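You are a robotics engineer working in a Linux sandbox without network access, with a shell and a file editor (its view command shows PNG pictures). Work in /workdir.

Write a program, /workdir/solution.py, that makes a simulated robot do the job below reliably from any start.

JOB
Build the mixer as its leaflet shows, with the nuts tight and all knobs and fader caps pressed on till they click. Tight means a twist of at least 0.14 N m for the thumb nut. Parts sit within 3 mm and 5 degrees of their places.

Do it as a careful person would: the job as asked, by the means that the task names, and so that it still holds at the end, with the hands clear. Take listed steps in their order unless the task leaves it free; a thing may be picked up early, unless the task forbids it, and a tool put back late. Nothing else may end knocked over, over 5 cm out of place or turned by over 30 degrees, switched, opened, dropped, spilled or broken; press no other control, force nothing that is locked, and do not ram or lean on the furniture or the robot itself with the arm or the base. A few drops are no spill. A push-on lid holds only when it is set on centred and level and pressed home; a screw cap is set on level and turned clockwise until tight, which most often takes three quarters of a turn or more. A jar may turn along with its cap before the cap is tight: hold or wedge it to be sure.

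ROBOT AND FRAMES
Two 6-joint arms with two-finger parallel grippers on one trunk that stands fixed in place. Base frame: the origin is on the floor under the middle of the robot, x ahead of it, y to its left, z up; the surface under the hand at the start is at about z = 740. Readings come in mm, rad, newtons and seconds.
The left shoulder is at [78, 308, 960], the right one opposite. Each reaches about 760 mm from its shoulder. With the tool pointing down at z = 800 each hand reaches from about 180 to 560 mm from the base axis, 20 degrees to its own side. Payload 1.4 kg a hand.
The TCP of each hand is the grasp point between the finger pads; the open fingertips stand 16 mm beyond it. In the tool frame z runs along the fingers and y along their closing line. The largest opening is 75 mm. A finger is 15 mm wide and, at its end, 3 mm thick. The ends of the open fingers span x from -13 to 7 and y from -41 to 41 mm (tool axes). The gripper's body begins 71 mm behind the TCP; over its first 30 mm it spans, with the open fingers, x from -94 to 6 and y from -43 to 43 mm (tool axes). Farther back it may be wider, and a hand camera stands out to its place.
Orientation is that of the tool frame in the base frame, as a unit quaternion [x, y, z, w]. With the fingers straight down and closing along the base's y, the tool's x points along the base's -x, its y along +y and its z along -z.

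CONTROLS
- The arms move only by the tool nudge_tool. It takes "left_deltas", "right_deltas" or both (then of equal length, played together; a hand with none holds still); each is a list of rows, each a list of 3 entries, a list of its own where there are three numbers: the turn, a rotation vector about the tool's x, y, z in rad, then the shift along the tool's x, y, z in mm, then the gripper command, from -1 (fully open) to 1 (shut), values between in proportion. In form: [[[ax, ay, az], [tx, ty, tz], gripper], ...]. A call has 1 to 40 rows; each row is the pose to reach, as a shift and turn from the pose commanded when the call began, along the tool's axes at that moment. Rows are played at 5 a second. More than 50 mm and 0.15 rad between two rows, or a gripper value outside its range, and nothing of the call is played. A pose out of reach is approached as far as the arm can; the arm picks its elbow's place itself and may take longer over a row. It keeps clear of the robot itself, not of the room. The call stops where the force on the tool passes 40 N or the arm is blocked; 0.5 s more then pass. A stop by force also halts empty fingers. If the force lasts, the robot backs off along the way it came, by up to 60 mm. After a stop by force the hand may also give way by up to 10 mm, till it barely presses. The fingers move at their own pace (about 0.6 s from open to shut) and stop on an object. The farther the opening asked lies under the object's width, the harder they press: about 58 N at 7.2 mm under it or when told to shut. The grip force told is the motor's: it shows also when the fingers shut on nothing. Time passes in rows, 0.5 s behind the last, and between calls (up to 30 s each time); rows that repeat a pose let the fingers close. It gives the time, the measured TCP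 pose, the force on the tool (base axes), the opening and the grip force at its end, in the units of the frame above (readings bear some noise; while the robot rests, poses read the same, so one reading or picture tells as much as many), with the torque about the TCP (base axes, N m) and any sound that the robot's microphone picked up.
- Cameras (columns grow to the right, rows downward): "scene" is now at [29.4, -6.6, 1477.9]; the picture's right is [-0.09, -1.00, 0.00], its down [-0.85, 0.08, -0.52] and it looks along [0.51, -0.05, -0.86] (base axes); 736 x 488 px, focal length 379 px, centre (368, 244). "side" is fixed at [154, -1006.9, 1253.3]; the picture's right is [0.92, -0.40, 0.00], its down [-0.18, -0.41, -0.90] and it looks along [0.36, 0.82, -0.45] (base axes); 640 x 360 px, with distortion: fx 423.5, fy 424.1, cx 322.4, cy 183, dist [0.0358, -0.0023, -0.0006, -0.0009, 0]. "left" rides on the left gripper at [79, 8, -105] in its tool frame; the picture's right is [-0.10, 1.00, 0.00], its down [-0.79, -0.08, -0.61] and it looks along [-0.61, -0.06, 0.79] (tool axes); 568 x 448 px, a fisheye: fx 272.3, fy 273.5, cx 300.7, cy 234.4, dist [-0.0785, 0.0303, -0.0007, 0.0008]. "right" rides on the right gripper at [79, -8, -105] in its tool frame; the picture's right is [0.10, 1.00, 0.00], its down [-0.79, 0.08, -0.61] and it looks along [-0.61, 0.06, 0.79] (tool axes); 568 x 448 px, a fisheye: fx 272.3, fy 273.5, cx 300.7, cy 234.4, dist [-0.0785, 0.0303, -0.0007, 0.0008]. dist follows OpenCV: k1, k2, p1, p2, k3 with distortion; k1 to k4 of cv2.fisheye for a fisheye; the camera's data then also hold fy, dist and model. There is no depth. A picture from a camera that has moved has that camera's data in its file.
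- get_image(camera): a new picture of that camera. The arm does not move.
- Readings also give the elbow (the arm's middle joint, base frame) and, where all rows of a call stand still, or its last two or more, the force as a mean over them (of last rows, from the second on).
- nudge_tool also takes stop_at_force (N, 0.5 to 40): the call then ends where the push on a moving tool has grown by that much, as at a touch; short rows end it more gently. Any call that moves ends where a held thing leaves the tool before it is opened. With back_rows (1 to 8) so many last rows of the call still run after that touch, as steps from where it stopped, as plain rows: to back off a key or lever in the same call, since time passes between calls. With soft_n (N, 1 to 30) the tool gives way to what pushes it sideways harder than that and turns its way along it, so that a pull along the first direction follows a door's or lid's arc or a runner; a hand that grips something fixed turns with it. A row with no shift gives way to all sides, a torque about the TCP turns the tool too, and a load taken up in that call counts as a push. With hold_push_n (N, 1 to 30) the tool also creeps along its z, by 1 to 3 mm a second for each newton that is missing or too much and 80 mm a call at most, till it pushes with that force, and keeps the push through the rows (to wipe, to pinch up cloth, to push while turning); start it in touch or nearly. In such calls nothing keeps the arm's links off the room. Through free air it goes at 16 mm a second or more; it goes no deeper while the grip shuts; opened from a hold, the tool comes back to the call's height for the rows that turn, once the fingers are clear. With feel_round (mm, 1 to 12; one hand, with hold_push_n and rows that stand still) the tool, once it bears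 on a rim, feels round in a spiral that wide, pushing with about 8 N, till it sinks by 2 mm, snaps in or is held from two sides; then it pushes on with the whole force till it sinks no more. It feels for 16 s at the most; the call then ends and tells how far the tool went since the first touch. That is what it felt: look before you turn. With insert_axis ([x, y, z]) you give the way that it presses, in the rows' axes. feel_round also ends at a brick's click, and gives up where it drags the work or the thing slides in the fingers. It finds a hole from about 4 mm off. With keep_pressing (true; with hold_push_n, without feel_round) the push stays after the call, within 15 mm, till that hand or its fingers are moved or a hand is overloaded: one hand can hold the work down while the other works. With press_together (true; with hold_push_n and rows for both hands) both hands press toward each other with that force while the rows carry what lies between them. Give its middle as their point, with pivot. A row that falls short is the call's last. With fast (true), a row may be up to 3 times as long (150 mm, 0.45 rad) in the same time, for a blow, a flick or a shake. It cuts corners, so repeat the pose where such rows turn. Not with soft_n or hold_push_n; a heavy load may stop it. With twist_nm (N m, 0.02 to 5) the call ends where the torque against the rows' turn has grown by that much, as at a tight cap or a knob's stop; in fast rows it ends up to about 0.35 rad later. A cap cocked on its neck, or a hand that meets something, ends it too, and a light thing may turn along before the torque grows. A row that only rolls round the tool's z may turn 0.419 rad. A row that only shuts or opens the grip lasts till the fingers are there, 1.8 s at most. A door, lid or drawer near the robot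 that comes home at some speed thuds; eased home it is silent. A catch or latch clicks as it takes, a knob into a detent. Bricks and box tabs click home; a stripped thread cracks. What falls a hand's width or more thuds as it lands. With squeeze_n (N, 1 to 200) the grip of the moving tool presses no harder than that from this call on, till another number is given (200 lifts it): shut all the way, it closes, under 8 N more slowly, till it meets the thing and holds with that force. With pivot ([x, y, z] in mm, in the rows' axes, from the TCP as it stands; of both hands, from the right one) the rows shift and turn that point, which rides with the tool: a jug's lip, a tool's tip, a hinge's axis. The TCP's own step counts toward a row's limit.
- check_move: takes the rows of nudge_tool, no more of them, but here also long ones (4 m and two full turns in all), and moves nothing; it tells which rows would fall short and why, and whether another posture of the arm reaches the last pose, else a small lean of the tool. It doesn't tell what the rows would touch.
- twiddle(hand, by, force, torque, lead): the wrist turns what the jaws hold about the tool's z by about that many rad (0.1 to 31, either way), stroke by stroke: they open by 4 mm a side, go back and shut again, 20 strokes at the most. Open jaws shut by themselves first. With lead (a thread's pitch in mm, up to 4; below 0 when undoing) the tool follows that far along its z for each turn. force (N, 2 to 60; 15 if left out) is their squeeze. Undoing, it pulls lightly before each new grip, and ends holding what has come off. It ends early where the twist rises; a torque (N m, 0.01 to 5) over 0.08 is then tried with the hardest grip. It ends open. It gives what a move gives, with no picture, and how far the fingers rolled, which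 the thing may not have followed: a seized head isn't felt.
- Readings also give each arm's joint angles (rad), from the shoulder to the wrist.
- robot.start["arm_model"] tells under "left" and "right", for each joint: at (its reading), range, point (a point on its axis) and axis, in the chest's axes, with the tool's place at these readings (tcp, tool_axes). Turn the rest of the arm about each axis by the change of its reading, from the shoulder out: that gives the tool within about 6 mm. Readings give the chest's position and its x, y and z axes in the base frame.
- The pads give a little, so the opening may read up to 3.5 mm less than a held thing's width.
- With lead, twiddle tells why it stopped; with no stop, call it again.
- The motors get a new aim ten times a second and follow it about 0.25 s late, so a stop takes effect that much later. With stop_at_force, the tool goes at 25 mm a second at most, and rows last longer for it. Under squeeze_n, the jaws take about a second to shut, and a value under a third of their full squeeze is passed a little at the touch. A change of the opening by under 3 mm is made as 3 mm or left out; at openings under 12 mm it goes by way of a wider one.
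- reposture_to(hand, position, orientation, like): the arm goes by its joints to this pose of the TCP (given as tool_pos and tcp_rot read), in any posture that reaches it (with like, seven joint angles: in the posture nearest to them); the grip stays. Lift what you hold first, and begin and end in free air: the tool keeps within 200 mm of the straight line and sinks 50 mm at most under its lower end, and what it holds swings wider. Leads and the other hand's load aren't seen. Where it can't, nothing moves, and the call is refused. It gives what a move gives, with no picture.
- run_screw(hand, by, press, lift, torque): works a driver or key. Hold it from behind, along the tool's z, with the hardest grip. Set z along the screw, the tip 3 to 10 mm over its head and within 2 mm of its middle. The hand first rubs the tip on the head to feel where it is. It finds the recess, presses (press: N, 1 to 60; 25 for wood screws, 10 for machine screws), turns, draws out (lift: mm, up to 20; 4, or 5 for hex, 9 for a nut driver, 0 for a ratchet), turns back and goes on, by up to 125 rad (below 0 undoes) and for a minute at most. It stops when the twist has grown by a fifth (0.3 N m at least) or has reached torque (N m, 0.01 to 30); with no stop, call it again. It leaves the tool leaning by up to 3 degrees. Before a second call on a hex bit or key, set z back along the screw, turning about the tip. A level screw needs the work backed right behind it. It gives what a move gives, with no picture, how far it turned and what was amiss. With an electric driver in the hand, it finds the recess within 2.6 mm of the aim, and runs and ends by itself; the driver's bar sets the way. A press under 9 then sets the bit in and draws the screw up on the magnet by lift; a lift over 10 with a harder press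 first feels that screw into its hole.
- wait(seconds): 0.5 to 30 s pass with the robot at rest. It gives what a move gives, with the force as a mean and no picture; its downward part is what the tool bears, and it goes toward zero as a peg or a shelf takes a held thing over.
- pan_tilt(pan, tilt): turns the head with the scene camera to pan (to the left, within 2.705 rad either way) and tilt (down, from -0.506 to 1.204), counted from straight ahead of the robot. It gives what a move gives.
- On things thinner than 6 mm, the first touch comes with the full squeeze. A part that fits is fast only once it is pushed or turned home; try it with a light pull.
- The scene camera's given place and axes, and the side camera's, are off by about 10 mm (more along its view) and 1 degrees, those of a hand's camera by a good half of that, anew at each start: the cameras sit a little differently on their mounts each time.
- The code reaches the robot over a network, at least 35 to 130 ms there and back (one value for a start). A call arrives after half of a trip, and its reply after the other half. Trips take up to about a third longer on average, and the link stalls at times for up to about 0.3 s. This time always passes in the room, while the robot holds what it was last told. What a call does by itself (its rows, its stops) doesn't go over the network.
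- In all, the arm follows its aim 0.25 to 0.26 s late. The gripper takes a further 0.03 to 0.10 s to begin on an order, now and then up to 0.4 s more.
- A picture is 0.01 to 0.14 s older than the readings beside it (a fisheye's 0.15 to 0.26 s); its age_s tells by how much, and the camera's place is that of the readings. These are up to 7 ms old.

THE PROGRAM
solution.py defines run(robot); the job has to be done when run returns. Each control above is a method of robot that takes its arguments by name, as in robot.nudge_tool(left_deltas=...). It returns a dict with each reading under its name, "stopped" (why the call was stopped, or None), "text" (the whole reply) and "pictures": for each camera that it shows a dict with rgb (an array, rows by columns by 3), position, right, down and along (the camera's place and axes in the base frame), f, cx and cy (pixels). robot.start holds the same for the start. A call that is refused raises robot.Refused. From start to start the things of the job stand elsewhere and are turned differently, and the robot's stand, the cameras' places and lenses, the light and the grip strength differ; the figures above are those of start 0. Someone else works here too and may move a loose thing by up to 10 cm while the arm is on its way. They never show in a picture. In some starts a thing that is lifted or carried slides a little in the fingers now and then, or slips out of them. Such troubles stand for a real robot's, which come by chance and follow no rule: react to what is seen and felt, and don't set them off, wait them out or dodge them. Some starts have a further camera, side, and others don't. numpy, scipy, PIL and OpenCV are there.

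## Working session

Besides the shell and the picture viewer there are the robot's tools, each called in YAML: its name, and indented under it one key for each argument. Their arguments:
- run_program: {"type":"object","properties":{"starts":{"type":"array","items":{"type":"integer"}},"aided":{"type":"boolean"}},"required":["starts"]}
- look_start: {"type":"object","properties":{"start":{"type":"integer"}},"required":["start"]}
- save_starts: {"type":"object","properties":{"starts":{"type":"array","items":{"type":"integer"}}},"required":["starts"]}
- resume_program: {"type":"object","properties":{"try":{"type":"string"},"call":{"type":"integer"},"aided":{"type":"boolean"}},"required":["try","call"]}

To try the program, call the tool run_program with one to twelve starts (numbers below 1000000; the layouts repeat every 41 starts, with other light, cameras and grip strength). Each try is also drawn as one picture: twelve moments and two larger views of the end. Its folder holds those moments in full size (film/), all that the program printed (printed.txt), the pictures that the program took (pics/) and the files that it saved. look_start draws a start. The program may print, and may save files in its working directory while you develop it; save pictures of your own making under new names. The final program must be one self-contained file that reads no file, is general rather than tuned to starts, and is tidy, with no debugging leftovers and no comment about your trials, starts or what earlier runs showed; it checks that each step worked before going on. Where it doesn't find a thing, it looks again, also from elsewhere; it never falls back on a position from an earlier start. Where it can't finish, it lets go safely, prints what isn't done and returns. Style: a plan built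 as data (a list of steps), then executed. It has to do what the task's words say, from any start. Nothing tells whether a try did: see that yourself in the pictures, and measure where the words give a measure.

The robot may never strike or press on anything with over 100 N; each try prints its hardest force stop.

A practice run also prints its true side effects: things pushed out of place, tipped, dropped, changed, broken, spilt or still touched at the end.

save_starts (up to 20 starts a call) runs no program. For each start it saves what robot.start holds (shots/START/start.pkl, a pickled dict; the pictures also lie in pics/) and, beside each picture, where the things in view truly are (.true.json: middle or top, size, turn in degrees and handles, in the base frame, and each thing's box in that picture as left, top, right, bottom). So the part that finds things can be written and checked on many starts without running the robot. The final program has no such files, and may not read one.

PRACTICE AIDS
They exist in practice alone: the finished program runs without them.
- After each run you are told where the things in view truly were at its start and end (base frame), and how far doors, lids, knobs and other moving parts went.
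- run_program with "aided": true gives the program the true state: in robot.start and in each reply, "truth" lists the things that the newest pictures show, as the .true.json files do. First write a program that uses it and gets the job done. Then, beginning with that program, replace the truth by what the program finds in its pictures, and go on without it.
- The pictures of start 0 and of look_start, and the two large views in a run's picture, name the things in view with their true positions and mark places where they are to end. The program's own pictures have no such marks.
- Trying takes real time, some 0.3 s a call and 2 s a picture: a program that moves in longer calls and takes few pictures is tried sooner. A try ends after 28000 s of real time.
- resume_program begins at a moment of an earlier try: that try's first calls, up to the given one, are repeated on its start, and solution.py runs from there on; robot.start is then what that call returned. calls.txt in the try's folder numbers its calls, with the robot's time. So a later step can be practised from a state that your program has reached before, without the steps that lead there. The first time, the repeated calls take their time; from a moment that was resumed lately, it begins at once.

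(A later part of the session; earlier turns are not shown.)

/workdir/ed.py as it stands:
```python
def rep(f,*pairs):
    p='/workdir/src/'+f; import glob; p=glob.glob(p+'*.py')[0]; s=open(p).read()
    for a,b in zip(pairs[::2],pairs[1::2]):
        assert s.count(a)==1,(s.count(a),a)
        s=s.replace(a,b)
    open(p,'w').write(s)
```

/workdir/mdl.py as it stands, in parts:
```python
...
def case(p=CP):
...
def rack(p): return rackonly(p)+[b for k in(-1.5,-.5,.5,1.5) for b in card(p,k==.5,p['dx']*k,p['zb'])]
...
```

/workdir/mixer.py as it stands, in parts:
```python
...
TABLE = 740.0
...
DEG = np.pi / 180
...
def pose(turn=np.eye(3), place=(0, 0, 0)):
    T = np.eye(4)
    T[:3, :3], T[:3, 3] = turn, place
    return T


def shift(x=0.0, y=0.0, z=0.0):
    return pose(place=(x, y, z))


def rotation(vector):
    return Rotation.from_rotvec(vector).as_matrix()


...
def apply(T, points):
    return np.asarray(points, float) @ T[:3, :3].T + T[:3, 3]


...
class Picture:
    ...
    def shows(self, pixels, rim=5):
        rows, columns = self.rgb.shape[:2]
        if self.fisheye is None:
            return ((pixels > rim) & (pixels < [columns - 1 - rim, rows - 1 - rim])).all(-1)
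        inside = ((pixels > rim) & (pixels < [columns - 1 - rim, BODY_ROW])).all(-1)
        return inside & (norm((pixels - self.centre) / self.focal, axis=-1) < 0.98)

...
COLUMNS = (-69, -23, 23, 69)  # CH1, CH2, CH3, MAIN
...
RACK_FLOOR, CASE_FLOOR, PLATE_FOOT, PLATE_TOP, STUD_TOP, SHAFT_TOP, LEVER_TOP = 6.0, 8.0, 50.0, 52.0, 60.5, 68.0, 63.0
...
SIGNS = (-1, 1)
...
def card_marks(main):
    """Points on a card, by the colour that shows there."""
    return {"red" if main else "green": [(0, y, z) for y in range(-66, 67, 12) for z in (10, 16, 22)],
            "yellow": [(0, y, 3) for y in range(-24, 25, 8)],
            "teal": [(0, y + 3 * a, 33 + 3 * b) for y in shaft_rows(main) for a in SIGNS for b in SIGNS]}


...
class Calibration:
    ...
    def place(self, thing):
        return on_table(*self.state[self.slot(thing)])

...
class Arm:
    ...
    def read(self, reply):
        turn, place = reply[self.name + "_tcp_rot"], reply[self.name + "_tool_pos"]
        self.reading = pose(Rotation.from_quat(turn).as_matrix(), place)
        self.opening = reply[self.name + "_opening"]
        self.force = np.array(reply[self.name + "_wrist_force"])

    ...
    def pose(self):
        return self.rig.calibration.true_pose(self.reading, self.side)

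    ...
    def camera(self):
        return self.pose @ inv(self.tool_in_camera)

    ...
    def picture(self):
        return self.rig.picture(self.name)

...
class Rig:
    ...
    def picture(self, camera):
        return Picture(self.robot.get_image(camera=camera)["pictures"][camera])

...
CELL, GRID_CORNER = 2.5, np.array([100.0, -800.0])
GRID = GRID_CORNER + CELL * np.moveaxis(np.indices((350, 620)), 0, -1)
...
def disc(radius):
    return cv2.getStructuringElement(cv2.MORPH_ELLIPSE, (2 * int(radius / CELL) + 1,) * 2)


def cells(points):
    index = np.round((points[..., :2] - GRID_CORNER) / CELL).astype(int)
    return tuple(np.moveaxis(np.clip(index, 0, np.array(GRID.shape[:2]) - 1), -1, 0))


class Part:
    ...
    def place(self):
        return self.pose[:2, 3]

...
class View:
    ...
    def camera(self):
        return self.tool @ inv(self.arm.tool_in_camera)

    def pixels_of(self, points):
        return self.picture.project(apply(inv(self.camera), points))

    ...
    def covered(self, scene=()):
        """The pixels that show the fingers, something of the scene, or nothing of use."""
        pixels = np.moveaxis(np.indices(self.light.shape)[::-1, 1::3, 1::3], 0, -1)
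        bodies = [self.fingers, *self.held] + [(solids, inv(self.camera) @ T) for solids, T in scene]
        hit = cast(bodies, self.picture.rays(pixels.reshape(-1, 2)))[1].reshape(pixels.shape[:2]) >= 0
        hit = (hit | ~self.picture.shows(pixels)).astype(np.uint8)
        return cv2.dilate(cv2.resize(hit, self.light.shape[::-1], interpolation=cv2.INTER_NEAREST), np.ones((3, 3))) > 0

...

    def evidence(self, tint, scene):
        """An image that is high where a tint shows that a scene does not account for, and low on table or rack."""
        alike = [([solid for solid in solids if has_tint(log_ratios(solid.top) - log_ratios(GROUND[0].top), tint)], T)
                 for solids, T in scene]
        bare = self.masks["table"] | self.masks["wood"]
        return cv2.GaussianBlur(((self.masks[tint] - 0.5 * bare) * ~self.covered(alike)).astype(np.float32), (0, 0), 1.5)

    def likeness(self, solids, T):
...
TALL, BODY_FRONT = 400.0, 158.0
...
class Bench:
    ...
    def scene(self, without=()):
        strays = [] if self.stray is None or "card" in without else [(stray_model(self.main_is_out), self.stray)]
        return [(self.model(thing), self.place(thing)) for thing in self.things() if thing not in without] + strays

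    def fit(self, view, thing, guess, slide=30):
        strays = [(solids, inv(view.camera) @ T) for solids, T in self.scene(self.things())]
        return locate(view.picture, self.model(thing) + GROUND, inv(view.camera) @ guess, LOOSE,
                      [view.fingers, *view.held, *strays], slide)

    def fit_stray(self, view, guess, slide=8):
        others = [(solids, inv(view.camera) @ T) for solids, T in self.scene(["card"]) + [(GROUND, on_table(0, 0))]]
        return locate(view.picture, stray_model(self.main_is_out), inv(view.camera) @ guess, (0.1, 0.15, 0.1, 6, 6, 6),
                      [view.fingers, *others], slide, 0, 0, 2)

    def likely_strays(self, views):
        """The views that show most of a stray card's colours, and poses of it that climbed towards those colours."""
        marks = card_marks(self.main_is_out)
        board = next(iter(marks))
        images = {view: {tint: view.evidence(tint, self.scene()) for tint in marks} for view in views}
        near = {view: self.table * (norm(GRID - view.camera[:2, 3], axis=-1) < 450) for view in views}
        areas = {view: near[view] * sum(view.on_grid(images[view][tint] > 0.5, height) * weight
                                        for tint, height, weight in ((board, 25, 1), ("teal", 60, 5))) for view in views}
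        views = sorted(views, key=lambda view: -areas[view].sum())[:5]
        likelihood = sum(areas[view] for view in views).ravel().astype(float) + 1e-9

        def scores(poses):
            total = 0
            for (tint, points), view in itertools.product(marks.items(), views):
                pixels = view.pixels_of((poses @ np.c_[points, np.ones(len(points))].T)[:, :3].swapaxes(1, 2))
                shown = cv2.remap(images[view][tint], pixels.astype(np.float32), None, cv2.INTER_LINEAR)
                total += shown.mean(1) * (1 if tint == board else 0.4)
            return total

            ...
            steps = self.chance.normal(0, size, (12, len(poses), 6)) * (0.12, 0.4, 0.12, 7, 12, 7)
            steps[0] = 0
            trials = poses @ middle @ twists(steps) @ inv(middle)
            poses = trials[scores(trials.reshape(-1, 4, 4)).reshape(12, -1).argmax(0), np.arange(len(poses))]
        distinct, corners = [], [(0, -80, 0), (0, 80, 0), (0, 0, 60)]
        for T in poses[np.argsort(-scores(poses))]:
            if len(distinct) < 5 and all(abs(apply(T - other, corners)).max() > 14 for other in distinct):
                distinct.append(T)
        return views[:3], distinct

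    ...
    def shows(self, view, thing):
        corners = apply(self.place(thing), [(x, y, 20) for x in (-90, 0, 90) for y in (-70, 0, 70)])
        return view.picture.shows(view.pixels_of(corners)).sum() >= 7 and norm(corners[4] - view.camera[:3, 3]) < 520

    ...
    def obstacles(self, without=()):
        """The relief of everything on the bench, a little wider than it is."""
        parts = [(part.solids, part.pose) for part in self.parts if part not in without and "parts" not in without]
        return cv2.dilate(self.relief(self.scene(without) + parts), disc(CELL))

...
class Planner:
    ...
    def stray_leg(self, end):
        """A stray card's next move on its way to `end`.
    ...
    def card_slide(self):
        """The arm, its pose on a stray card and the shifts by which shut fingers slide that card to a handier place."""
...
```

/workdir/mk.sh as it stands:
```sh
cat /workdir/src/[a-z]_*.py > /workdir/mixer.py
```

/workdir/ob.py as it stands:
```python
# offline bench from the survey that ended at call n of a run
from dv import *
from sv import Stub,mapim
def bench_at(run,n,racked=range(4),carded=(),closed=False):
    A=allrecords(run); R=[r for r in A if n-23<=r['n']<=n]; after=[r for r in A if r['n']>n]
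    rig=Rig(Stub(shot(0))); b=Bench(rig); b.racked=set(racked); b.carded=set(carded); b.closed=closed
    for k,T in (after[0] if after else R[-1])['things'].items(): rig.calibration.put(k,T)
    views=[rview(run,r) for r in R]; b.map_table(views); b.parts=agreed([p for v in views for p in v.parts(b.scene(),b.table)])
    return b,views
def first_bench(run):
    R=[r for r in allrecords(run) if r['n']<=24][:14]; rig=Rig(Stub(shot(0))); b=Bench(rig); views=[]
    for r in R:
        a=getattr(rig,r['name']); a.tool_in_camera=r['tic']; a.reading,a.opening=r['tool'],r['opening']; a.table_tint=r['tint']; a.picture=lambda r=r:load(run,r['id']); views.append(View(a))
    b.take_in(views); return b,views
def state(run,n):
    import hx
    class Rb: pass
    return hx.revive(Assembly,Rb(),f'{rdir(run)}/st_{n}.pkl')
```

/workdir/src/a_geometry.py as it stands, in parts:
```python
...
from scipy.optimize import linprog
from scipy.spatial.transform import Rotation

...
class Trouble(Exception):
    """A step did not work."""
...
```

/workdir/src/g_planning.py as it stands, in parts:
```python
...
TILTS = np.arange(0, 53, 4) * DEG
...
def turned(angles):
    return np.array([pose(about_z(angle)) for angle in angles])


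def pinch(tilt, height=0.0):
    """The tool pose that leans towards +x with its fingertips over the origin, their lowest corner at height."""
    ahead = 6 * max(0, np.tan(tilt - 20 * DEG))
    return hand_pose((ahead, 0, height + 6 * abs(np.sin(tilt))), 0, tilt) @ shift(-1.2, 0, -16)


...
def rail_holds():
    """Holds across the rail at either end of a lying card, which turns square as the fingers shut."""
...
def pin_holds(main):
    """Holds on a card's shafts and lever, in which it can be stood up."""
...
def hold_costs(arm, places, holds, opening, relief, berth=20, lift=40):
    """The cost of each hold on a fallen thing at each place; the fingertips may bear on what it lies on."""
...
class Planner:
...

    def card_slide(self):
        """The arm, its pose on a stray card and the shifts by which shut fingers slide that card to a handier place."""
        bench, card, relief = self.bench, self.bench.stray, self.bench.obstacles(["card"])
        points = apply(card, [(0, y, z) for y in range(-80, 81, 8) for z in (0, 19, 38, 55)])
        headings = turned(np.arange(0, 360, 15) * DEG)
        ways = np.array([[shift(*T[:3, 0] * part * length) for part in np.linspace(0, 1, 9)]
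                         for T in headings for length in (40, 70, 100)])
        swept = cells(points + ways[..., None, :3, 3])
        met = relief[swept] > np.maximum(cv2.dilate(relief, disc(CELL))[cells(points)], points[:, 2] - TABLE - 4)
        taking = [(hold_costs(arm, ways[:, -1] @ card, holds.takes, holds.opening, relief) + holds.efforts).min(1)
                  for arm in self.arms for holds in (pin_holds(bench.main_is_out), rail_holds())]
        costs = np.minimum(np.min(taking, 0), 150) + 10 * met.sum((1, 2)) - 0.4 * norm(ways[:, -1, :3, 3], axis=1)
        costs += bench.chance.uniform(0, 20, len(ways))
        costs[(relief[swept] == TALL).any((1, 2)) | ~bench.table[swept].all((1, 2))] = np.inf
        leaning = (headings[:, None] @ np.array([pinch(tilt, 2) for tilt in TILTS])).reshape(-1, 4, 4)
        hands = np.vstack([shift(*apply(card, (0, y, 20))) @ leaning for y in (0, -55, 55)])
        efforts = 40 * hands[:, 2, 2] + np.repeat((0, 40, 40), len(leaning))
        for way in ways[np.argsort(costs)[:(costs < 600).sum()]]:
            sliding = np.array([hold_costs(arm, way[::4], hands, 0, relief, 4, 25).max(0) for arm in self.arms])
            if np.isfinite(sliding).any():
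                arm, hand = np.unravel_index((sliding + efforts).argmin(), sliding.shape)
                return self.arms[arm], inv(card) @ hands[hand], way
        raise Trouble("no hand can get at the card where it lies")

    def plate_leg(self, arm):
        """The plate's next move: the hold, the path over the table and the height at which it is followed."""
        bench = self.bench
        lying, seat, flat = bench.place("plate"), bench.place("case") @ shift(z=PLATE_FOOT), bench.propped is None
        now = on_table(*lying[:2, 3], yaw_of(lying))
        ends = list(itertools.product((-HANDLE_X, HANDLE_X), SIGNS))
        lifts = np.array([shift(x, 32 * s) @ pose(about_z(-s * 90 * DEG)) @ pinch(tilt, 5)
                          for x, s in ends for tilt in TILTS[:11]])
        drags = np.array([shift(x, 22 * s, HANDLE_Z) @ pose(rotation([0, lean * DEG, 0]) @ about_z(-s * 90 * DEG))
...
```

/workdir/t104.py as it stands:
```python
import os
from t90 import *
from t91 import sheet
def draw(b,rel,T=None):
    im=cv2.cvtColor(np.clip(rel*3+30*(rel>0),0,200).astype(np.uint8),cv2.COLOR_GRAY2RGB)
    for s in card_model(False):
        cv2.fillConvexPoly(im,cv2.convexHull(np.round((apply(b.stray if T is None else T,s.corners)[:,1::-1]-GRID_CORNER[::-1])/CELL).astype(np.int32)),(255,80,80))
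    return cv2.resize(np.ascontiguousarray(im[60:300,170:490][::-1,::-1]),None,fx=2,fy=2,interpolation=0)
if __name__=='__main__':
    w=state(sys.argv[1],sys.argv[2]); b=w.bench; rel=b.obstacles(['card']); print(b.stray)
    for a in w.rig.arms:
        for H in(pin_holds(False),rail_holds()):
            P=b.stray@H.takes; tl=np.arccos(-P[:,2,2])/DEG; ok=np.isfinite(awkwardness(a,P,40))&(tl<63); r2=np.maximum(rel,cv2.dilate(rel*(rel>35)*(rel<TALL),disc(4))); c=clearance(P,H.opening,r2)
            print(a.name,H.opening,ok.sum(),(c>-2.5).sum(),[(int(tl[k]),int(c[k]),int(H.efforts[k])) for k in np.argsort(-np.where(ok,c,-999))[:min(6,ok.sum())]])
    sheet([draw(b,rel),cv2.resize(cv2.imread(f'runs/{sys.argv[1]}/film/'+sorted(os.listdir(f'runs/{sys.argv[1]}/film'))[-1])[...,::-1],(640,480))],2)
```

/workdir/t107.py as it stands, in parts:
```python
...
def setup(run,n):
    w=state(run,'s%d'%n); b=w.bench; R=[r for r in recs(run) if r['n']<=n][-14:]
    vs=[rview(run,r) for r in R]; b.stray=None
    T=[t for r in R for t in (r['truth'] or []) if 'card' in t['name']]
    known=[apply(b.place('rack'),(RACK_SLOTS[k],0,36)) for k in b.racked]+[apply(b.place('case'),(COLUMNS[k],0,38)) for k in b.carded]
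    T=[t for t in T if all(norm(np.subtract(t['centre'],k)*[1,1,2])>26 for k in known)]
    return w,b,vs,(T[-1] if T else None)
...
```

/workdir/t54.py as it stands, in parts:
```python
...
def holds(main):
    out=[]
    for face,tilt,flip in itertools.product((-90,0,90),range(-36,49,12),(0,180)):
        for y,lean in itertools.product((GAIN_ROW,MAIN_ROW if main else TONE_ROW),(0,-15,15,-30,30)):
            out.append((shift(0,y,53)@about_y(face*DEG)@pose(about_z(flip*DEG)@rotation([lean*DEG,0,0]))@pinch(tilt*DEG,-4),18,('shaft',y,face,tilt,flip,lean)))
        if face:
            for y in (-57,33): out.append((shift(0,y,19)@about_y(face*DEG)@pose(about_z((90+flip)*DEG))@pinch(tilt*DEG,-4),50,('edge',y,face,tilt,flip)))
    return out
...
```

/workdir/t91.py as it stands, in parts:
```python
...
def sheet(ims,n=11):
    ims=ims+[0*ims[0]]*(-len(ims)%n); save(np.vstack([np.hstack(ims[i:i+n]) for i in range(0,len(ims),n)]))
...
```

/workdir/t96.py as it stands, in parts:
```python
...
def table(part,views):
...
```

```bash
cd /workdir && cat > t108.py <<'E'
from t107 import *
from t91 import sheet
run,n=sys.argv[1],int(sys.argv[2]); w,b,vs,t=setup(run,n); print(t)
views,G=b.likely_strays(vs)
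def desc(T): return '%s %s'%(apply(T,(0,0,30)).round(),Rotation.from_matrix(T[:3,:3]).as_euler('ZXY',degrees=True).round())
for g in G:
    F=[b.fit_stray(v,g) for v in views]; k=np.argmax([f.merit for f in F]); print(desc(g),[(round(f.quality,2),len(getattr(f,'outline',[]))) for f in F],desc(views[k].camera@F[k].pose))
ims=[]
for v in views:
    E=[v.evidence(t,b.scene()) for t in card_marks(b.main_is_out)]
    ims+= [np.ascontiguousarray(v.picture.rgb[::-1,::-1]),np.ascontiguousarray((np.dstack([E[1],E[0],E[2]]).clip(0,1)*255).astype(np.uint8)[::-1,::-1])]
sheet([i[120:] for i in ims],2)
E
python t108.py 075_start84 444; python t108.py 075_start85 384
```

```text
{'name': 'channel card', 'centre': [483.0, 52.0, 805.0], 'size': [12.0, 160.0, 60.0], 'yaw': -85.0, 'tilt': 22, 'foot_top_z': [748.0, 863.0]}
[514.  37. 831.] [-52. -36.  33.] [(np.float64(0.17), 190), (np.float64(0.34), 80), (np.float64(0.27), 91)] [516.  35. 827.] [-55. -39.  25.]
[498.  45. 808.] [130.  36. 143.] [(np.float64(0.14), 180), (np.float64(0.38), 82), (np.float64(0.3), 63)] [494.  49. 807.] [132.  36. 140.]
[530.  49. 816.] [128.  35. -34.] [(np.float64(0.12), 187), (np.float64(0.43), 77), (np.float64(0.3), 91)] [533.  51. 818.] [137.  36. -38.]
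[522.  63. 787.] [128.  34. 143.] [(np.float64(0.13), 137), (np.float64(0.38), 64), (np.float64(0.26), 68)] [520.  65. 789.] [133.  33. 130.]
[547.  61. 801.] [126.  35. -34.] [(np.float64(0.1), 171), (np.float64(0.37), 68), (np.float64(0.18), 91)] [544.  57. 796.] [120.  37. -37.]
{'name': 'channel card', 'centre': [448.0, 81.0, 799.0], 'size': [12.0, 160.0, 60.0], 'yaw': -90.0, 'tilt': 17, 'foot_top_z': [748.0, 851.0]}
[516. 118. 783.] [144.  34.   5.] [(np.float64(0.26), 47), (np.float64(0.3), 44), (np.float64(0.39), 36)] [525. 112. 782.] [156.  34.  -6.]
[512. 118. 783.] [150.  36.  41.] [(np.float64(0.28), 47), (np.float64(0.36), 33), (np.float64(0.48), 33)] [518. 116. 786.] [162.  38.  20.]
[506. 103. 796.] [143.  33.  -0.] [(np.float64(0.39), 57), (np.float64(0.28), 54), (np.float64(0.33), 67)] [506. 101. 794.] [140.  34.  11.]
[507. 108. 792.] [148.  34.  17.] [(np.float64(0.24), 66), (np.float64(0.36), 22), (np.float64(0.56), 39)] [521. 101. 796.] [155.  35.   6.]
[497.  95. 803.] [148.  36.  20.] [(np.float64(0.29), 80), (np.float64(0.31), 29), (np.float64(0.4), 48)] [507.  88. 808.] [161.  33.  10.]
```

View /workdir/v/a.png

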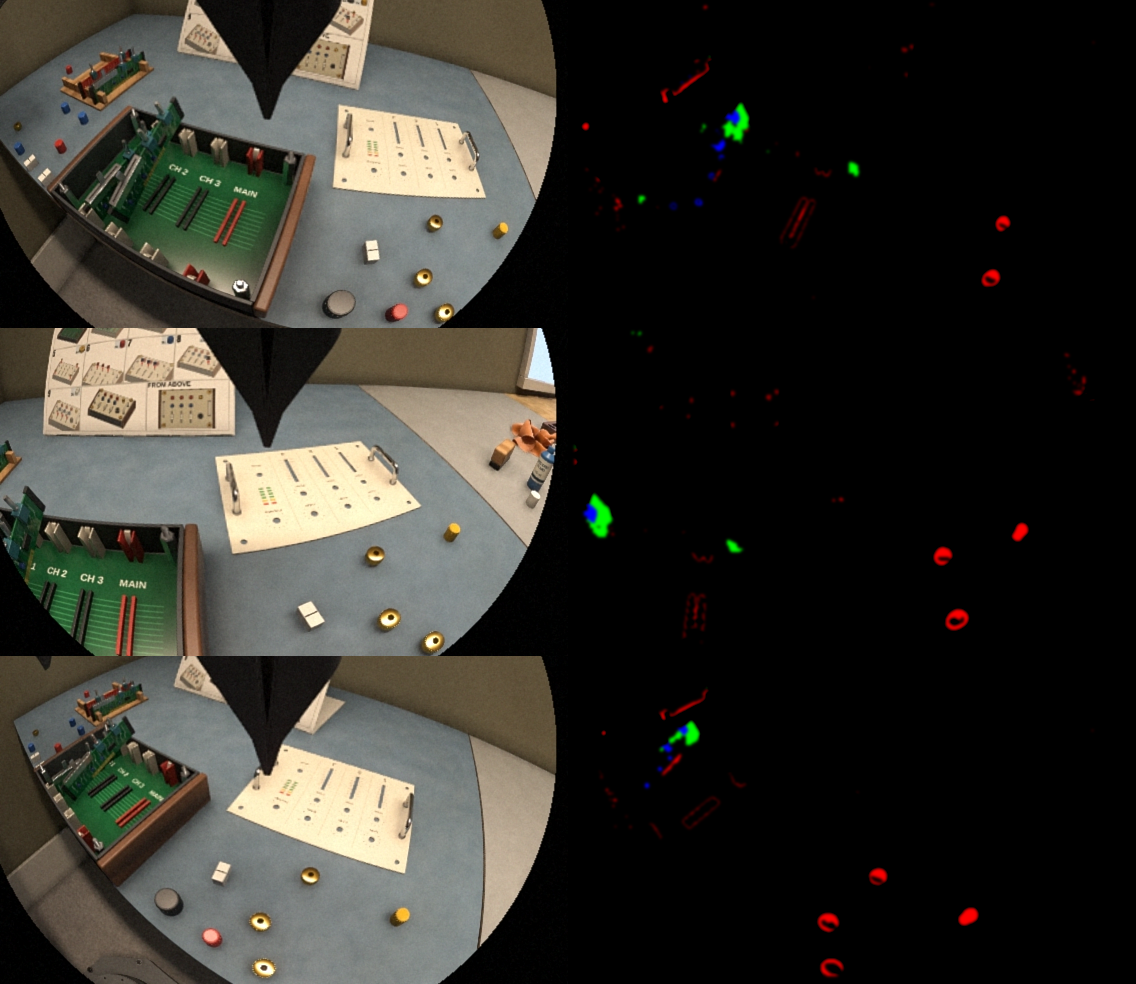

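```bash
cd /workdir && python - <<'E'
from ed import rep
rep('e','''        """An image that is high where a tint shows that a scene does not account for, and low on table or rack."""''',
'''        """An image that is 1 where a tint shows, `known` where a scene accounts for it, and low on table or rack."""''',
'def evidence(self, tint, scene):','def evidence(self, tint, scene, known):',
'''        bare = self.masks["table"] | self.masks["wood"]
        return cv2.GaussianBlur(((self.masks[tint] - 0.5 * bare) * ~self.covered(alike)).astype(np.float32), (0, 0), 1.5)
''','''        shown = self.masks[tint] - 0.5 * (self.masks["table"] | self.masks["wood"])
        weights = np.where(self.covered(alike), known, 1) * ~self.covered()
        return cv2.GaussianBlur((shown * weights).astype(np.float32), (0, 0), 1.5)
''')
rep('f','''{tint: view.evidence(tint, self.scene()) for tint in marks} for view in views}''','''{tint: view.evidence(tint, self.scene(), 0.45 * (tint == board)) for tint in marks}
                  for view in views}''',
'''        views = sorted(views, key=lambda view: -areas[view].sum())[:5]
        likelihood = sum(areas[view] for view in views).ravel().astype(float) + 1e-9
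''','''        likelihood = sum(areas.values()).ravel().astype(float) ** 2 + 1e-9
        peak = GRID.reshape(-1, 2)[cv2.GaussianBlur(sum(areas.values()), (0, 0), 8).argmax()]
        close = sorted((view for view in views if view.picture.shows(view.pixels_of(np.append(peak, TABLE + 30)))),
                       key=lambda view: norm(view.camera[:2, 3] - peak))
        views = list(dict.fromkeys(close[:3] + sorted(views, key=lambda view: -areas[view].sum())))[:6]
''','''(1 if tint == board else 0.4)''','''{"yellow": 0.4, "teal": 0.8}.get(tint, 1)''','return views[:3], distinct','return views[:4], distinct')
E
sed -i 's/v.evidence(t,b.scene())/v.evidence(t,b.scene(),.45)/' t108.py; sh mk.sh; time python t107.py 075_start83:[23] 075_start83:27 075_start83:29 075_start83:3 075_start84:4 075_start85:[34] 075_start85:3 075_start85:4 | cut -c1-130
```

```text
075_start83 270 [452.0, 60.0, 797.0] 52 err [ 1. -1.  0.] [-87.  21.  48.] t8
075_start83 292 [452.0, 60.0, 797.0] 52 err [ 0. -2.  0.] [-87.  21.  48.] t9
075_start83 314 [452.0, 60.0, 797.0] 52 err [ 2. -0. -0.] [-87.  21.  48.] t8
075_start84 444 [483.0, 52.0, 805.0] 22 err NONE  t9
075_start84 466 [483.0, 52.0, 805.0] 22 err NONE  t8
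075_start84 488 [483.0, 52.0, 805.0] 22 err [-7. -9. -1.] [-87.  22.  -0.] t9
075_start85 384 [448.0, 81.0, 799.0] 17 err NONE  t8
075_start85 406 [448.0, 81.0, 799.0] 17 err NONE  t8
075_start85 429 [448.0, 81.0, 799.0] 17 err [-6.  6. -2.] [-89.  18.   1.] t8
real	0m48.530s
user	1m25.299s
sys	0m1.489s
```

```bash
cd /workdir && python t108.py 075_start84 444; python t108.py 075_start85 384
```

```text
{'name': 'channel card', 'centre': [483.0, 52.0, 805.0], 'size': [12.0, 160.0, 60.0], 'yaw': -85.0, 'tilt': 22, 'foot_top_z': [748.0, 863.0]}
[471.  28. 812.] [-71.  13. -21.] [(np.float64(0.27), 151), (np.float64(0.25), 150), (np.float64(0.35), 226), (np.float64(0.28), 163)] [471.  28. 815.] [-74.  18. -14.]
[500.  82. 784.] [163.  33.  51.] [(np.float64(0.27), 116), (np.float64(0.22), 116), (np.float64(0.36), 73), (np.float64(0.24), 100)] [503.  79. 781.] [163.  35.  47.]
[497.  -1. 784.] [14. 28. 64.] [(np.float64(0.31), 110), (np.float64(0.31), 95), (np.float64(0.33), 142), (np.float64(0.32), 44)] [494.  -4. 775.] [18. 30. 66.]
[486.  54. 805.] [164.  23. -26.] [(np.float64(0.2), 254), (np.float64(0.2), 184), (np.float64(0.24), 135), (np.float64(0.27), 139)] [489.  52. 808.] [164.  20. -19.]
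[481.  29. 810.] [-19. -18.  39.] [(np.float64(0.23), 227), (np.float64(0.3), 264), (np.float64(0.27), 167), (np.float64(0.29), 168)] [468.  20. 823.] [-20. -20.  39.]
{'name': 'channel card', 'centre': [448.0, 81.0, 799.0], 'size': [12.0, 160.0, 60.0], 'yaw': -90.0, 'tilt': 17, 'foot_top_z': [748.0, 851.0]}
[512. 110. 788.] [142.  35.  -6.] [(np.float64(0.24), 169), (np.float64(0.2), 138), (np.float64(0.32), 41), (np.float64(0.41), 34)] [510. 108. 785.] [137.  34.  -1.]
[513. 102. 789.] [133.  36.   1.] [(np.float64(0.15), 162), (np.float64(0.24), 121), (np.float64(0.26), 43), (np.float64(0.32), 50)] [509. 104. 788.] [133.  35.  -0.]
[502.  88. 805.] [134.  35.  -2.] [(np.float64(0.18), 180), (np.float64(0.2), 150), (np.float64(0.19), 57), (np.float64(0.31), 62)] [511.  86. 806.] [138.  41.  -9.]
[478.  68. 823.] [-43. -33.  -2.] [(np.float64(0.17), 230), (np.float64(0.18), 197), (np.float64(0.25), 87), (np.float64(0.42), 53)] [481.  67. 822.] [-46. -35. -15.]
[526. 123. 773.] [139.  37. -36.] [(np.float64(0.28), 107), (np.float64(0.19), 80), (np.float64(0.18), 33), (np.float64(0.33), 48)] [520. 123. 767.] [143.  40. -39.]
```

View /workdir/v/a.png

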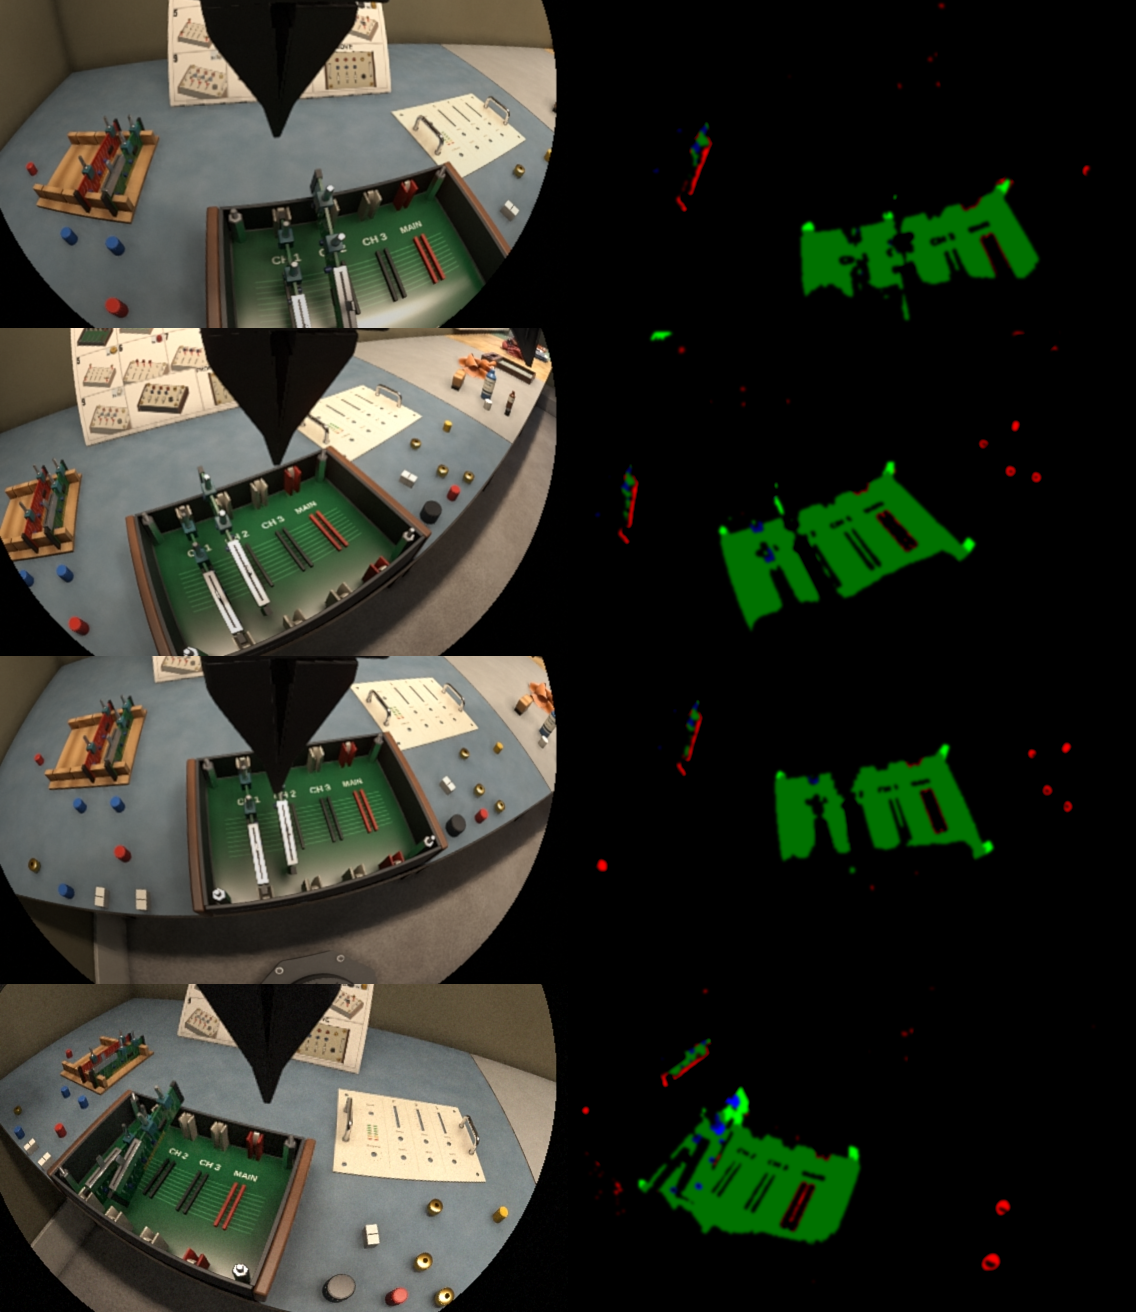

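```bash
cd /workdir && python - <<'E'
from ed import rep
rep('f','''        views, guesses = self.likely_strays(views)
''','''        case = self.place("case")
        above = min(views, key=lambda view: norm(view.pixels_of(case[:3, 3]) - (300, 170)))
        views, guesses = self.likely_strays(views)
        on_wall = [self.fit_stray(above, case @ pose(rotation([s * 19 * DEG, 0, 0]), (x, 28 * s, 35)), 25)
                   for x in range(-92, 93, 23) for s in SIGNS]
        guesses += [above.camera @ fit.pose for fit in sorted(on_wall, key=lambda fit: -fit.merit)[:2]]
''','''[self.place("case") @ shift(COLUMNS[len(self.carded)], 0, CASE_FLOOR)]''','''[case @ shift(COLUMNS[len(self.carded)], 0, CASE_FLOOR)]''')
E
sh mk.sh; time python t107.py > v/s1.txt; cut -c1-130 v/s1.txt
```

```text
050_start50 198 [495.0, 440.0, 773.0] 82 err [-0. -0.  1.] [-76.  -0.  85.] t10
050_start59 142 [607.0, 432.0, 746.0] 90 err [-19.  16.   3.] [-80.  -0. -89.] t10
050_start60 149 [636.0, 367.0, 776.0] 0 err [10. -8. -1.] [-93.   0.   3.] t10
050_start61 187 [542.0, 441.0, 746.0] 90 err [11. -2.  2.] [-68.   0. -89.] t10
050_start62 194 [633.0, 426.0, 797.0] 0 err [ 8. -4. -2.] [-76.   0.   1.] t10
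050_start63 205 [602.0, 383.0, 776.0] 0 err [ 6. 22. -2.] [-79.  -0.   2.] t9
068_start30 106 [617.0, 88.0, 746.0] 93 err [ -1. -10.   0.] [-68.   1.  92.] t10
068_start30 25 [605.0, 88.0, 768.0] 101 err [-19.   4.   3.] [-69. -20. 102.] t10
075_start83 165 [524.0, 440.0, 797.0] 0 err [ 2.  2. -1.] [-91.   0.   0.] t9
075_start83 220 [528.0, 363.0, 797.0] 0 err [ 2.  2. -2.] [-90.   0.   1.] t9
075_start83 270 [452.0, 60.0, 797.0] 52 err [ 1. -1.  0.] [-87.  21.  48.] t10
075_start83 292 [452.0, 60.0, 797.0] 52 err [ 0. -2.  0.] [-87.  21.  48.] t10
075_start83 314 [452.0, 60.0, 797.0] 52 err [ 2. -0. -0.] [-87.  21.  48.] t10
075_start84 210 [578.0, 462.0, 746.0] 90 err [  1. -13.   4.] [-80.  -0. -89.] t9
075_start84 308 [567.0, 94.0, 777.0] 79 err [ -7. -15.   0.] [-122.  -22.   78.] t9
075_start84 339 [580.0, 107.0, 746.0] 90 err [ -9. -14.   1.] [-159.   -0.   89.] t9
075_start84 444 [483.0, 52.0, 805.0] 22 err [-10. -13.   1.] [-88.  21.  -2.] t10
075_start84 466 [483.0, 52.0, 805.0] 22 err [-71.  23.  -2.] [-89.  -6.  -8.] t10
075_start84 488 [483.0, 52.0, 805.0] 22 err [-10. -14.   4.] [-85.  21.  -0.] t9
075_start85 283 [619.0, 497.0, 746.0] 90 err [-13.   4.   1.] [-88.   0. -87.] t8
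075_start85 384 [448.0, 81.0, 799.0] 17 err [-8.  1.  1.] [-89.  16.   0.] t9
075_start85 406 [448.0, 81.0, 799.0] 17 err [-9.  1.  2.] [-89.  16.  -1.] t9
075_start85 429 [448.0, 81.0, 799.0] 17 err [-8.  0.  2.] [-87.  16.   1.] t10
075_start86 184 [644.0, 411.0, 746.0] 90 err [ 3. -3.  2.] [-86.   0. -88.] t9
075_start86 219 [458.0, 464.0, 746.0] 90 err [ 3. -2.  2.] [ -1.   0. -92.] t9
075_start86 250 [454.0, 379.0, 746.0] 90 err [ 3. -1.  2.] [ -1.   1. -90.] t9
075_start86 328 [484.0, 22.0, 778.0] 0 err [ 3. -4.  3.] [-90.  -1.   1.] t10
075_start86 392 [632.0, 90.0, 798.0] 23 err [ 7. -5.  1.] [-90. -23.   1.] t10
075_start86 428 [634.0, 115.0, 769.0] 99 err [ 3.  1. -1.] [-53. -17. 105.] t10
075_start86 471 [652.0, 116.0, 746.0] 85 err [ 2. -1.  3.] [-45.  -0.  84.] t10
075_start86 511 [706.0, 99.0, 746.0] 90 err [ 5. -4. -0.] [-44.   1.  88.] t10
075_start87 287 [635.0, 379.0, 785.0] 55 err [-4.  2. -2.] [-85.  -0.  54.] t9
075_start87 335 [433.0, 521.0, 746.0] 90 err [-9.  4.  6.] [-55.  -0.  90.] t9
075_start87 417 [612.0, 296.0, 781.0] 55 err [-4.  2. -1.] [-85.  -8. -53.] t10
075_start87 491 [588.0, 49.0, 769.0] 91 err [-7.  8.  4.] [-79. -20.  91.] t9
075_start87 580 [634.0, 314.0, 797.0] 0 err [-4.  7. -2.] [-84.  -0.  -4.] t10
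075_start88 216 [599.0, 355.0, 776.0] 0 err [-1.  8. -3.] [-91.  -0.   2.] t9
075_start88 273 [417.0, 22.0, 778.0] 0 err [-4.  2.  3.] [-88.  -1.   1.] t10
075_start88 330 [557.0, 108.0, 774.0] 90 err [-8. -2.  4.] [-99. -24. -90.] t11
075_start88 406 [579.0, 269.0, 786.0] 8 err [-3.  3. -1.] [-93.   8.   3.] t10
real	3m40.548s
user	7m9.492s
sys	0m3.921s
```

```bash
cd /workdir && python - <<'E'
from ed import rep
rep('f','''key=lambda view: norm(view.pixels_of(case[:3, 3]) - (300, 170)))''','''key=lambda view: (not self.shows(view, "case"), norm(view.camera[:3, 3] - case[:3, 3])))''',
'''        guesses += [above.camera @ fit.pose for fit in sorted(on_wall, key=lambda fit: -fit.merit)[:2]]
''','''        on_wall = [above.camera @ fit.pose for fit in sorted(on_wall, key=lambda fit: -fit.merit)]
        guesses += [T for T in on_wall if abs(T[2, 1]) > np.sin(10 * DEG)][:2]
''')
E
sh mk.sh; python t107.py 075_start83:27 075_start84:4 075_start85:3 075_start85:4 | cut -c1-130; grep -h "SURVEY\|DROPPED\|LEG\|: the\|: no\|slide_card" runs/075_start86/out.txt | cut -c1-170 | tail -22 | head -14;  python t104.py 075_start86 s471
```

```text
075_start83 270 [452.0, 60.0, 797.0] 52 err [ 1. -1.  0.] [-87.  21.  48.] t11
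075_start84 444 [483.0, 52.0, 805.0] 22 err [-10. -13.   1.] [-87.  21.  -2.] t11
075_start84 466 [483.0, 52.0, 805.0] 22 err [-10. -13.   3.] [-86.  21.   0.] t10
075_start84 488 [483.0, 52.0, 805.0] 22 err [-10. -14.   4.] [-85.  21.  -0.] t11
075_start85 384 [448.0, 81.0, 799.0] 17 err [-7.  1.  1.] [-89.  16.   0.] t10
075_start85 406 [448.0, 81.0, 799.0] 17 err [-9.  1.  2.] [-89.  16.  -1.] t9
075_start85 429 [448.0, 81.0, 799.0] 17 err [-8.  1.  1.] [-88.  16.   1.] t10
card of channel 3: the card is out of reach
SURVEY #659 case(488.2,-3.6,740.0;-90.5) rack(657.4,286.0,740.0;-88.6) plate(767.5,-408.8,740.0;39.8) red(431,307) cap(463,257) nut(458,-287) red(499,-249) nut(450,170) n
LEG #659 [709.7  97.9 747.3] ypr[-44.5  -0.1  88.2] left costinf op22 y-18 dir [ 0.    0.28 -0.96] tilt88 -> False
[659-663] slide_card RAISED Trouble('the card is out of reach')
card of channel 3: the card is out of reach
SURVEY #689 case(488.2,-3.8,740.0;-90.5) rack(657.5,285.8,740.0;-88.7) plate(767.4,-409.0,740.0;39.8) nut(432,-217) cap(464,257) nut(450,170) nut(457,-288) red(500,-249) 
LEG #689 [710.4  95.3 746.5] ypr[-43.5   0.8  88. ] left costinf op22 y-18 dir [ 0.    0.28 -0.96] tilt88 -> False
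[689-693] slide_card RAISED Trouble('the card is out of reach')
card of channel 3: the card is out of reach
SURVEY #719 case(488.3,-3.7,740.0;-90.5) rack(657.5,285.9,740.0;-88.7) plate(767.5,-408.9,740.0;39.8) nut(433,-218) red(500,-250) cap(464,256) nut(458,-288) red(430,307) 
LEG #719 [710.8  97.3 746.4] ypr[-44.    0.4  88.2] left costinf op22 y-18 dir [ 0.    0.28 -0.96] tilt88 -> False
[719-724] slide_card RAISED Trouble('the card is out of reach')
card of channel 3: the card is out of reach
SURVEY #750 case(488.3,-3.7,740.0;-90.5) rack(657.5,285.8,740.0;-88.7) plate(767.4,-409.0,740.0;39.8) nut(457,-288) cap(463,255) nut(432,-217) red(499,-250) red(430,307) 
[[  0.07   0.7    0.71 633.7 ]
 [ -0.08   0.71  -0.7  135.22]
 [ -0.99  -0.01   0.11 744.65]
 [  0.     0.     0.     1.  ]]
left 15 0 206 []
left 56 9 4 [(46, -51, 86), (38, -51, 86), (52, -51, 36), (51, -51, 20), (45, -51, 36), (30, -51, 86)]
right 15 0 206 []
right 56 9 4 [(49, -50, 86), (42, -51, 36), (50, -51, 36), (46, -51, 86), (52, -51, 36), (43, -51, 20)]
```

View /workdir/v/a.png

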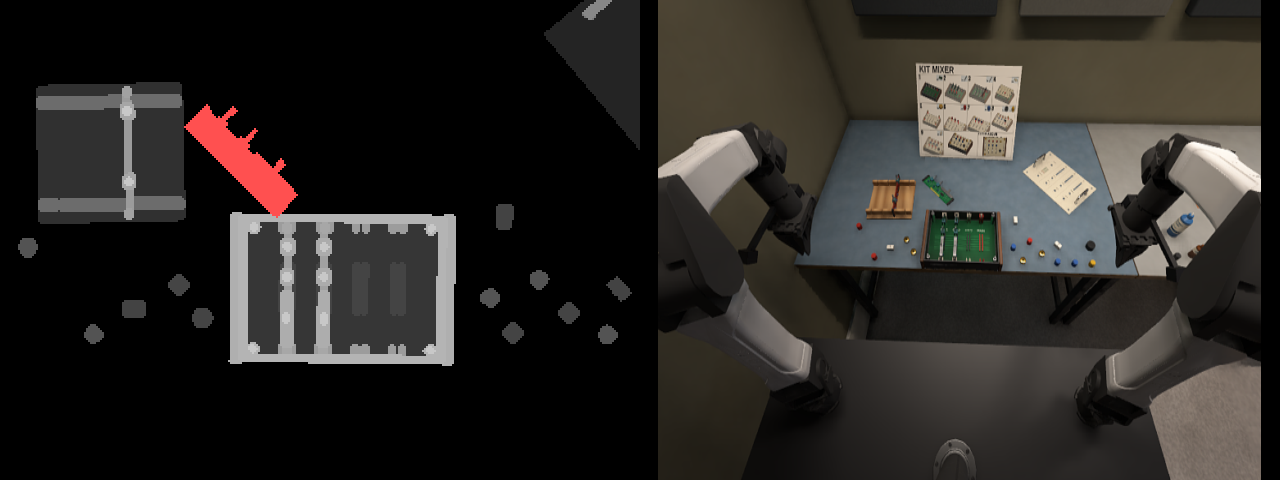

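```bash
cd /workdir && cat t105.py; cat > t109.py <<'E'
import os,time
os.environ['OMP_NUM_THREADS']='1'
from t90 import *
def play(w,verbose=False,n=6):
    b=w.bench; end=b.place('case')@shift(COLUMNS[len(b.carded)],0,CASE_FLOOR)
    for k in range(n):
        if np.isfinite(w.planner.stray_leg(end).cost): return k
        t0=time.time()
        try: arm,hold,way=w.planner.card_slide()
        except Trouble: 
            if verbose: print('stuck')
            return -1
        b.stray=way[-1]@b.stray
        if verbose: print(arm.name,way[-1][:2,3].round(),apply(b.stray,(0,0,30)).round(),'t%.0f'%(time.time()-t0))
    return -2
if __name__=='__main__':
    for s in('s428','s471','s511'):
        w=state('075_start86',s); print(s,apply(w.bench.stray,(0,0,30)).round()); print(play(w,True))
E
python t109.py
```

```text
from t90 import *
rng=np.random.default_rng(0); tot=[]; HS=pin_holds(False),rail_holds()
for name,w in states():
    for p in w.bench.parts: p.lie=0
    b=w.bench; b.racked-={1}; rel=b.obstacles(['card'])
    for T in drops(b,rng,20):
        r=[any(np.isfinite(hold_costs(a,T[None],H.takes,H.opening,rel,4)).any() for a in w.rig.arms) for H in HS]
        tot.append(r+[any(r)])
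        if not any(r):
            b.stray=T; t=time.time()
            try: a,h,way=w.planner.card_slide(); print(name,a.name,way[-1,:2,3],'%.1f'%(time.time()-t))
            except (Trouble,ValueError) as e: print(name,e)
print(np.mean(tot,0))
w=state('071_start30','s25'); m=w.planner.stray_leg(w.bench.place('case')@shift(23,0,8)); print(m.arm.name,m.cost,m.opening); a,h,way=w.planner.card_slide(); print(a.name,way[-1,:2,3])
s428 [639. 114. 767.]
left [ 97. -26.] [735.  88. 767.] t0
left [-61.  35.] [675. 123. 767.] t0
left [  -0. -100.] [675.  23. 767.] t0
right [  -0. -100.] [675. -77. 767.] t0
right [-26. -97.] [ 649. -173.  767.] t0
5
s471 [655. 114. 748.]
left [ 39. -10.] [694. 104. 748.] t1
left [-35. -20.] [659.  84. 748.] t1
left [28. 28.] [687. 112. 748.] t1
left [-28. -28.] [659.  84. 748.] t1
left [28. 28.] [687. 112. 748.] t1
left [-28. -28.] [659.  84. 748.] t1
-2
s511 [711.  95. 746.]
stuck
-1
```

```bash
cd /workdir && head -22 src/a_geometry.py && python - <<'E'
import re
s=open('src/g_planning.py').read()
a=s.index('    def card_slide(self):'); b=s.index('    def plate_leg(self, arm):')
new='''    def card_slide(self):
        """The arm, its pose on a stray card and the shifts by which shut fingers slide that card to a handier place."""
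        bench, card, relief = self.bench, self.bench.stray, self.bench.obstacles(["card"])
        points = apply(card, [(0, y, z) for y in range(-80, 81, 8) for z in (0, 19, 38, 55)])
        offsets = sorted(itertools.product(range(-240, 101, 20), range(-360, 361, 20)), key=norm)
        shifts = np.array([shift(*offset) for offset in offsets])
        swept = cells(points + shifts[:, None, :3, 3])
        met = relief[swept] > np.maximum(cv2.dilate(relief, disc(CELL))[cells(points)], points[:, 2] - TABLE - 4)
        free = ((bench.table[swept] | ~bench.table[cells(points)]) & (~met | (relief[swept] < TALL))).all(1)
        shifts, met = shifts[free & (met.sum(1) < 16)], met.sum(1)[free & (met.sum(1) < 16)]
        leaning = turned(np.arange(0, 360, 20) * DEG)[:, None] @ np.array([pinch(tilt, 2) for tilt in TILTS[1::2]])
        hands = np.array([shift(*apply(card, (0, y, 20))) @ leaning for y in (0, -55, 55)]).reshape(-1, 4, 4)
        efforts = 40 * hands[:, 2, 2] + np.repeat((0, 40, 40), len(hands) // 3)
        sliding = np.hstack([hold_costs(arm, shifts, hands, 0, relief, 4, 25) + efforts for arm in self.arms])
        taking = [(hold_costs(arm, shifts @ card, holds.takes, holds.opening, relief) + holds.efforts).min(1)
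                  for arm in self.arms for holds in (pin_holds(bench.main_is_out), rail_holds())]
        apart, bearable = norm(shifts[:, None, :2, 3] - shifts[:, :2, 3], axis=-1), np.isfinite(sliding) * 1.0
        steps = (apart < 30) * (bearable @ bearable.T > 0) * (0.3 * apart + 10 * met)
        costs, previous = dijkstra(steps, indices=0, return_predecessors=True)
        costs += np.minimum(np.min(taking, 0), 400) + bench.chance.uniform(0, 20, len(costs))
        costs[apart[0] < 35] = np.inf
        if not np.isfinite(costs).any():
            raise Trouble("no hand can get at the card where it lies")
        way = [costs.argmin()]
        while way[0]:
            way.insert(0, previous[way[0]])
        lengths = np.logical_and.accumulate(bearable[way[:8]]).sum(0)
        best = (sliding[0] - 30 * lengths).argmin()
        return self.arms[best // len(hands)], inv(card) @ hands[best % len(hands)], shifts[way[:max(lengths[best], 2)]]

'''
open('src/g_planning.py','w').write(s[:a]+new+s[b:])
from ed import rep
rep('a','from scipy.spatial.transform','from scipy.sparse.csgraph import dijkstra\nfrom scipy.spatial.transform')
E
sh mk.sh; python t109.py
```

```text
"""Builds the kit mixer: cards, faceplate, thumb nuts, knobs and fader caps.

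Lengths are in mm and angles in rad. Poses are 4 x 4 matrices in the robot's base frame unless a
name says otherwise. The hand cameras fit outline models of the parts to their pictures; the same
fits calibrate the arms, and every grasp and fit is steered and checked by them.
"""
import collections
import copy
import functools
import itertools

import cv2
import numpy as np
from numpy.linalg import inv, norm
from scipy.optimize import linprog
from scipy.spatial.transform import Rotation

TABLE = 740.0
UP = np.array([0.0, 0.0, 1.0])
DEG = np.pi / 180


s428 [639. 114. 767.]
left [  20. -100.] [659.  14. 767.] t3
right [  0. -80.] [659. -66. 767.] t3
right [ 0. 40.] [659. -26. 767.] t3
right [  0. -40.] [659. -66. 767.] t3
right [ 0. 60.] [659.  -6. 767.] t3
right [  0. -40.] [659. -46. 767.] t3
-2
s471 [655. 114. 748.]
left [  0. -20.] [655.  94. 748.] t2
left [ 0. 20.] [655. 114. 748.] t2
left [  0. -20.] [655.  94. 748.] t2
left [ 0. 20.] [655. 114. 748.] t2
left [40.  0.] [695. 114. 748.] t2
left [-20.   0.] [675. 114. 748.] t2
-2
s511 [711.  95. 746.]
stuck
-1
```

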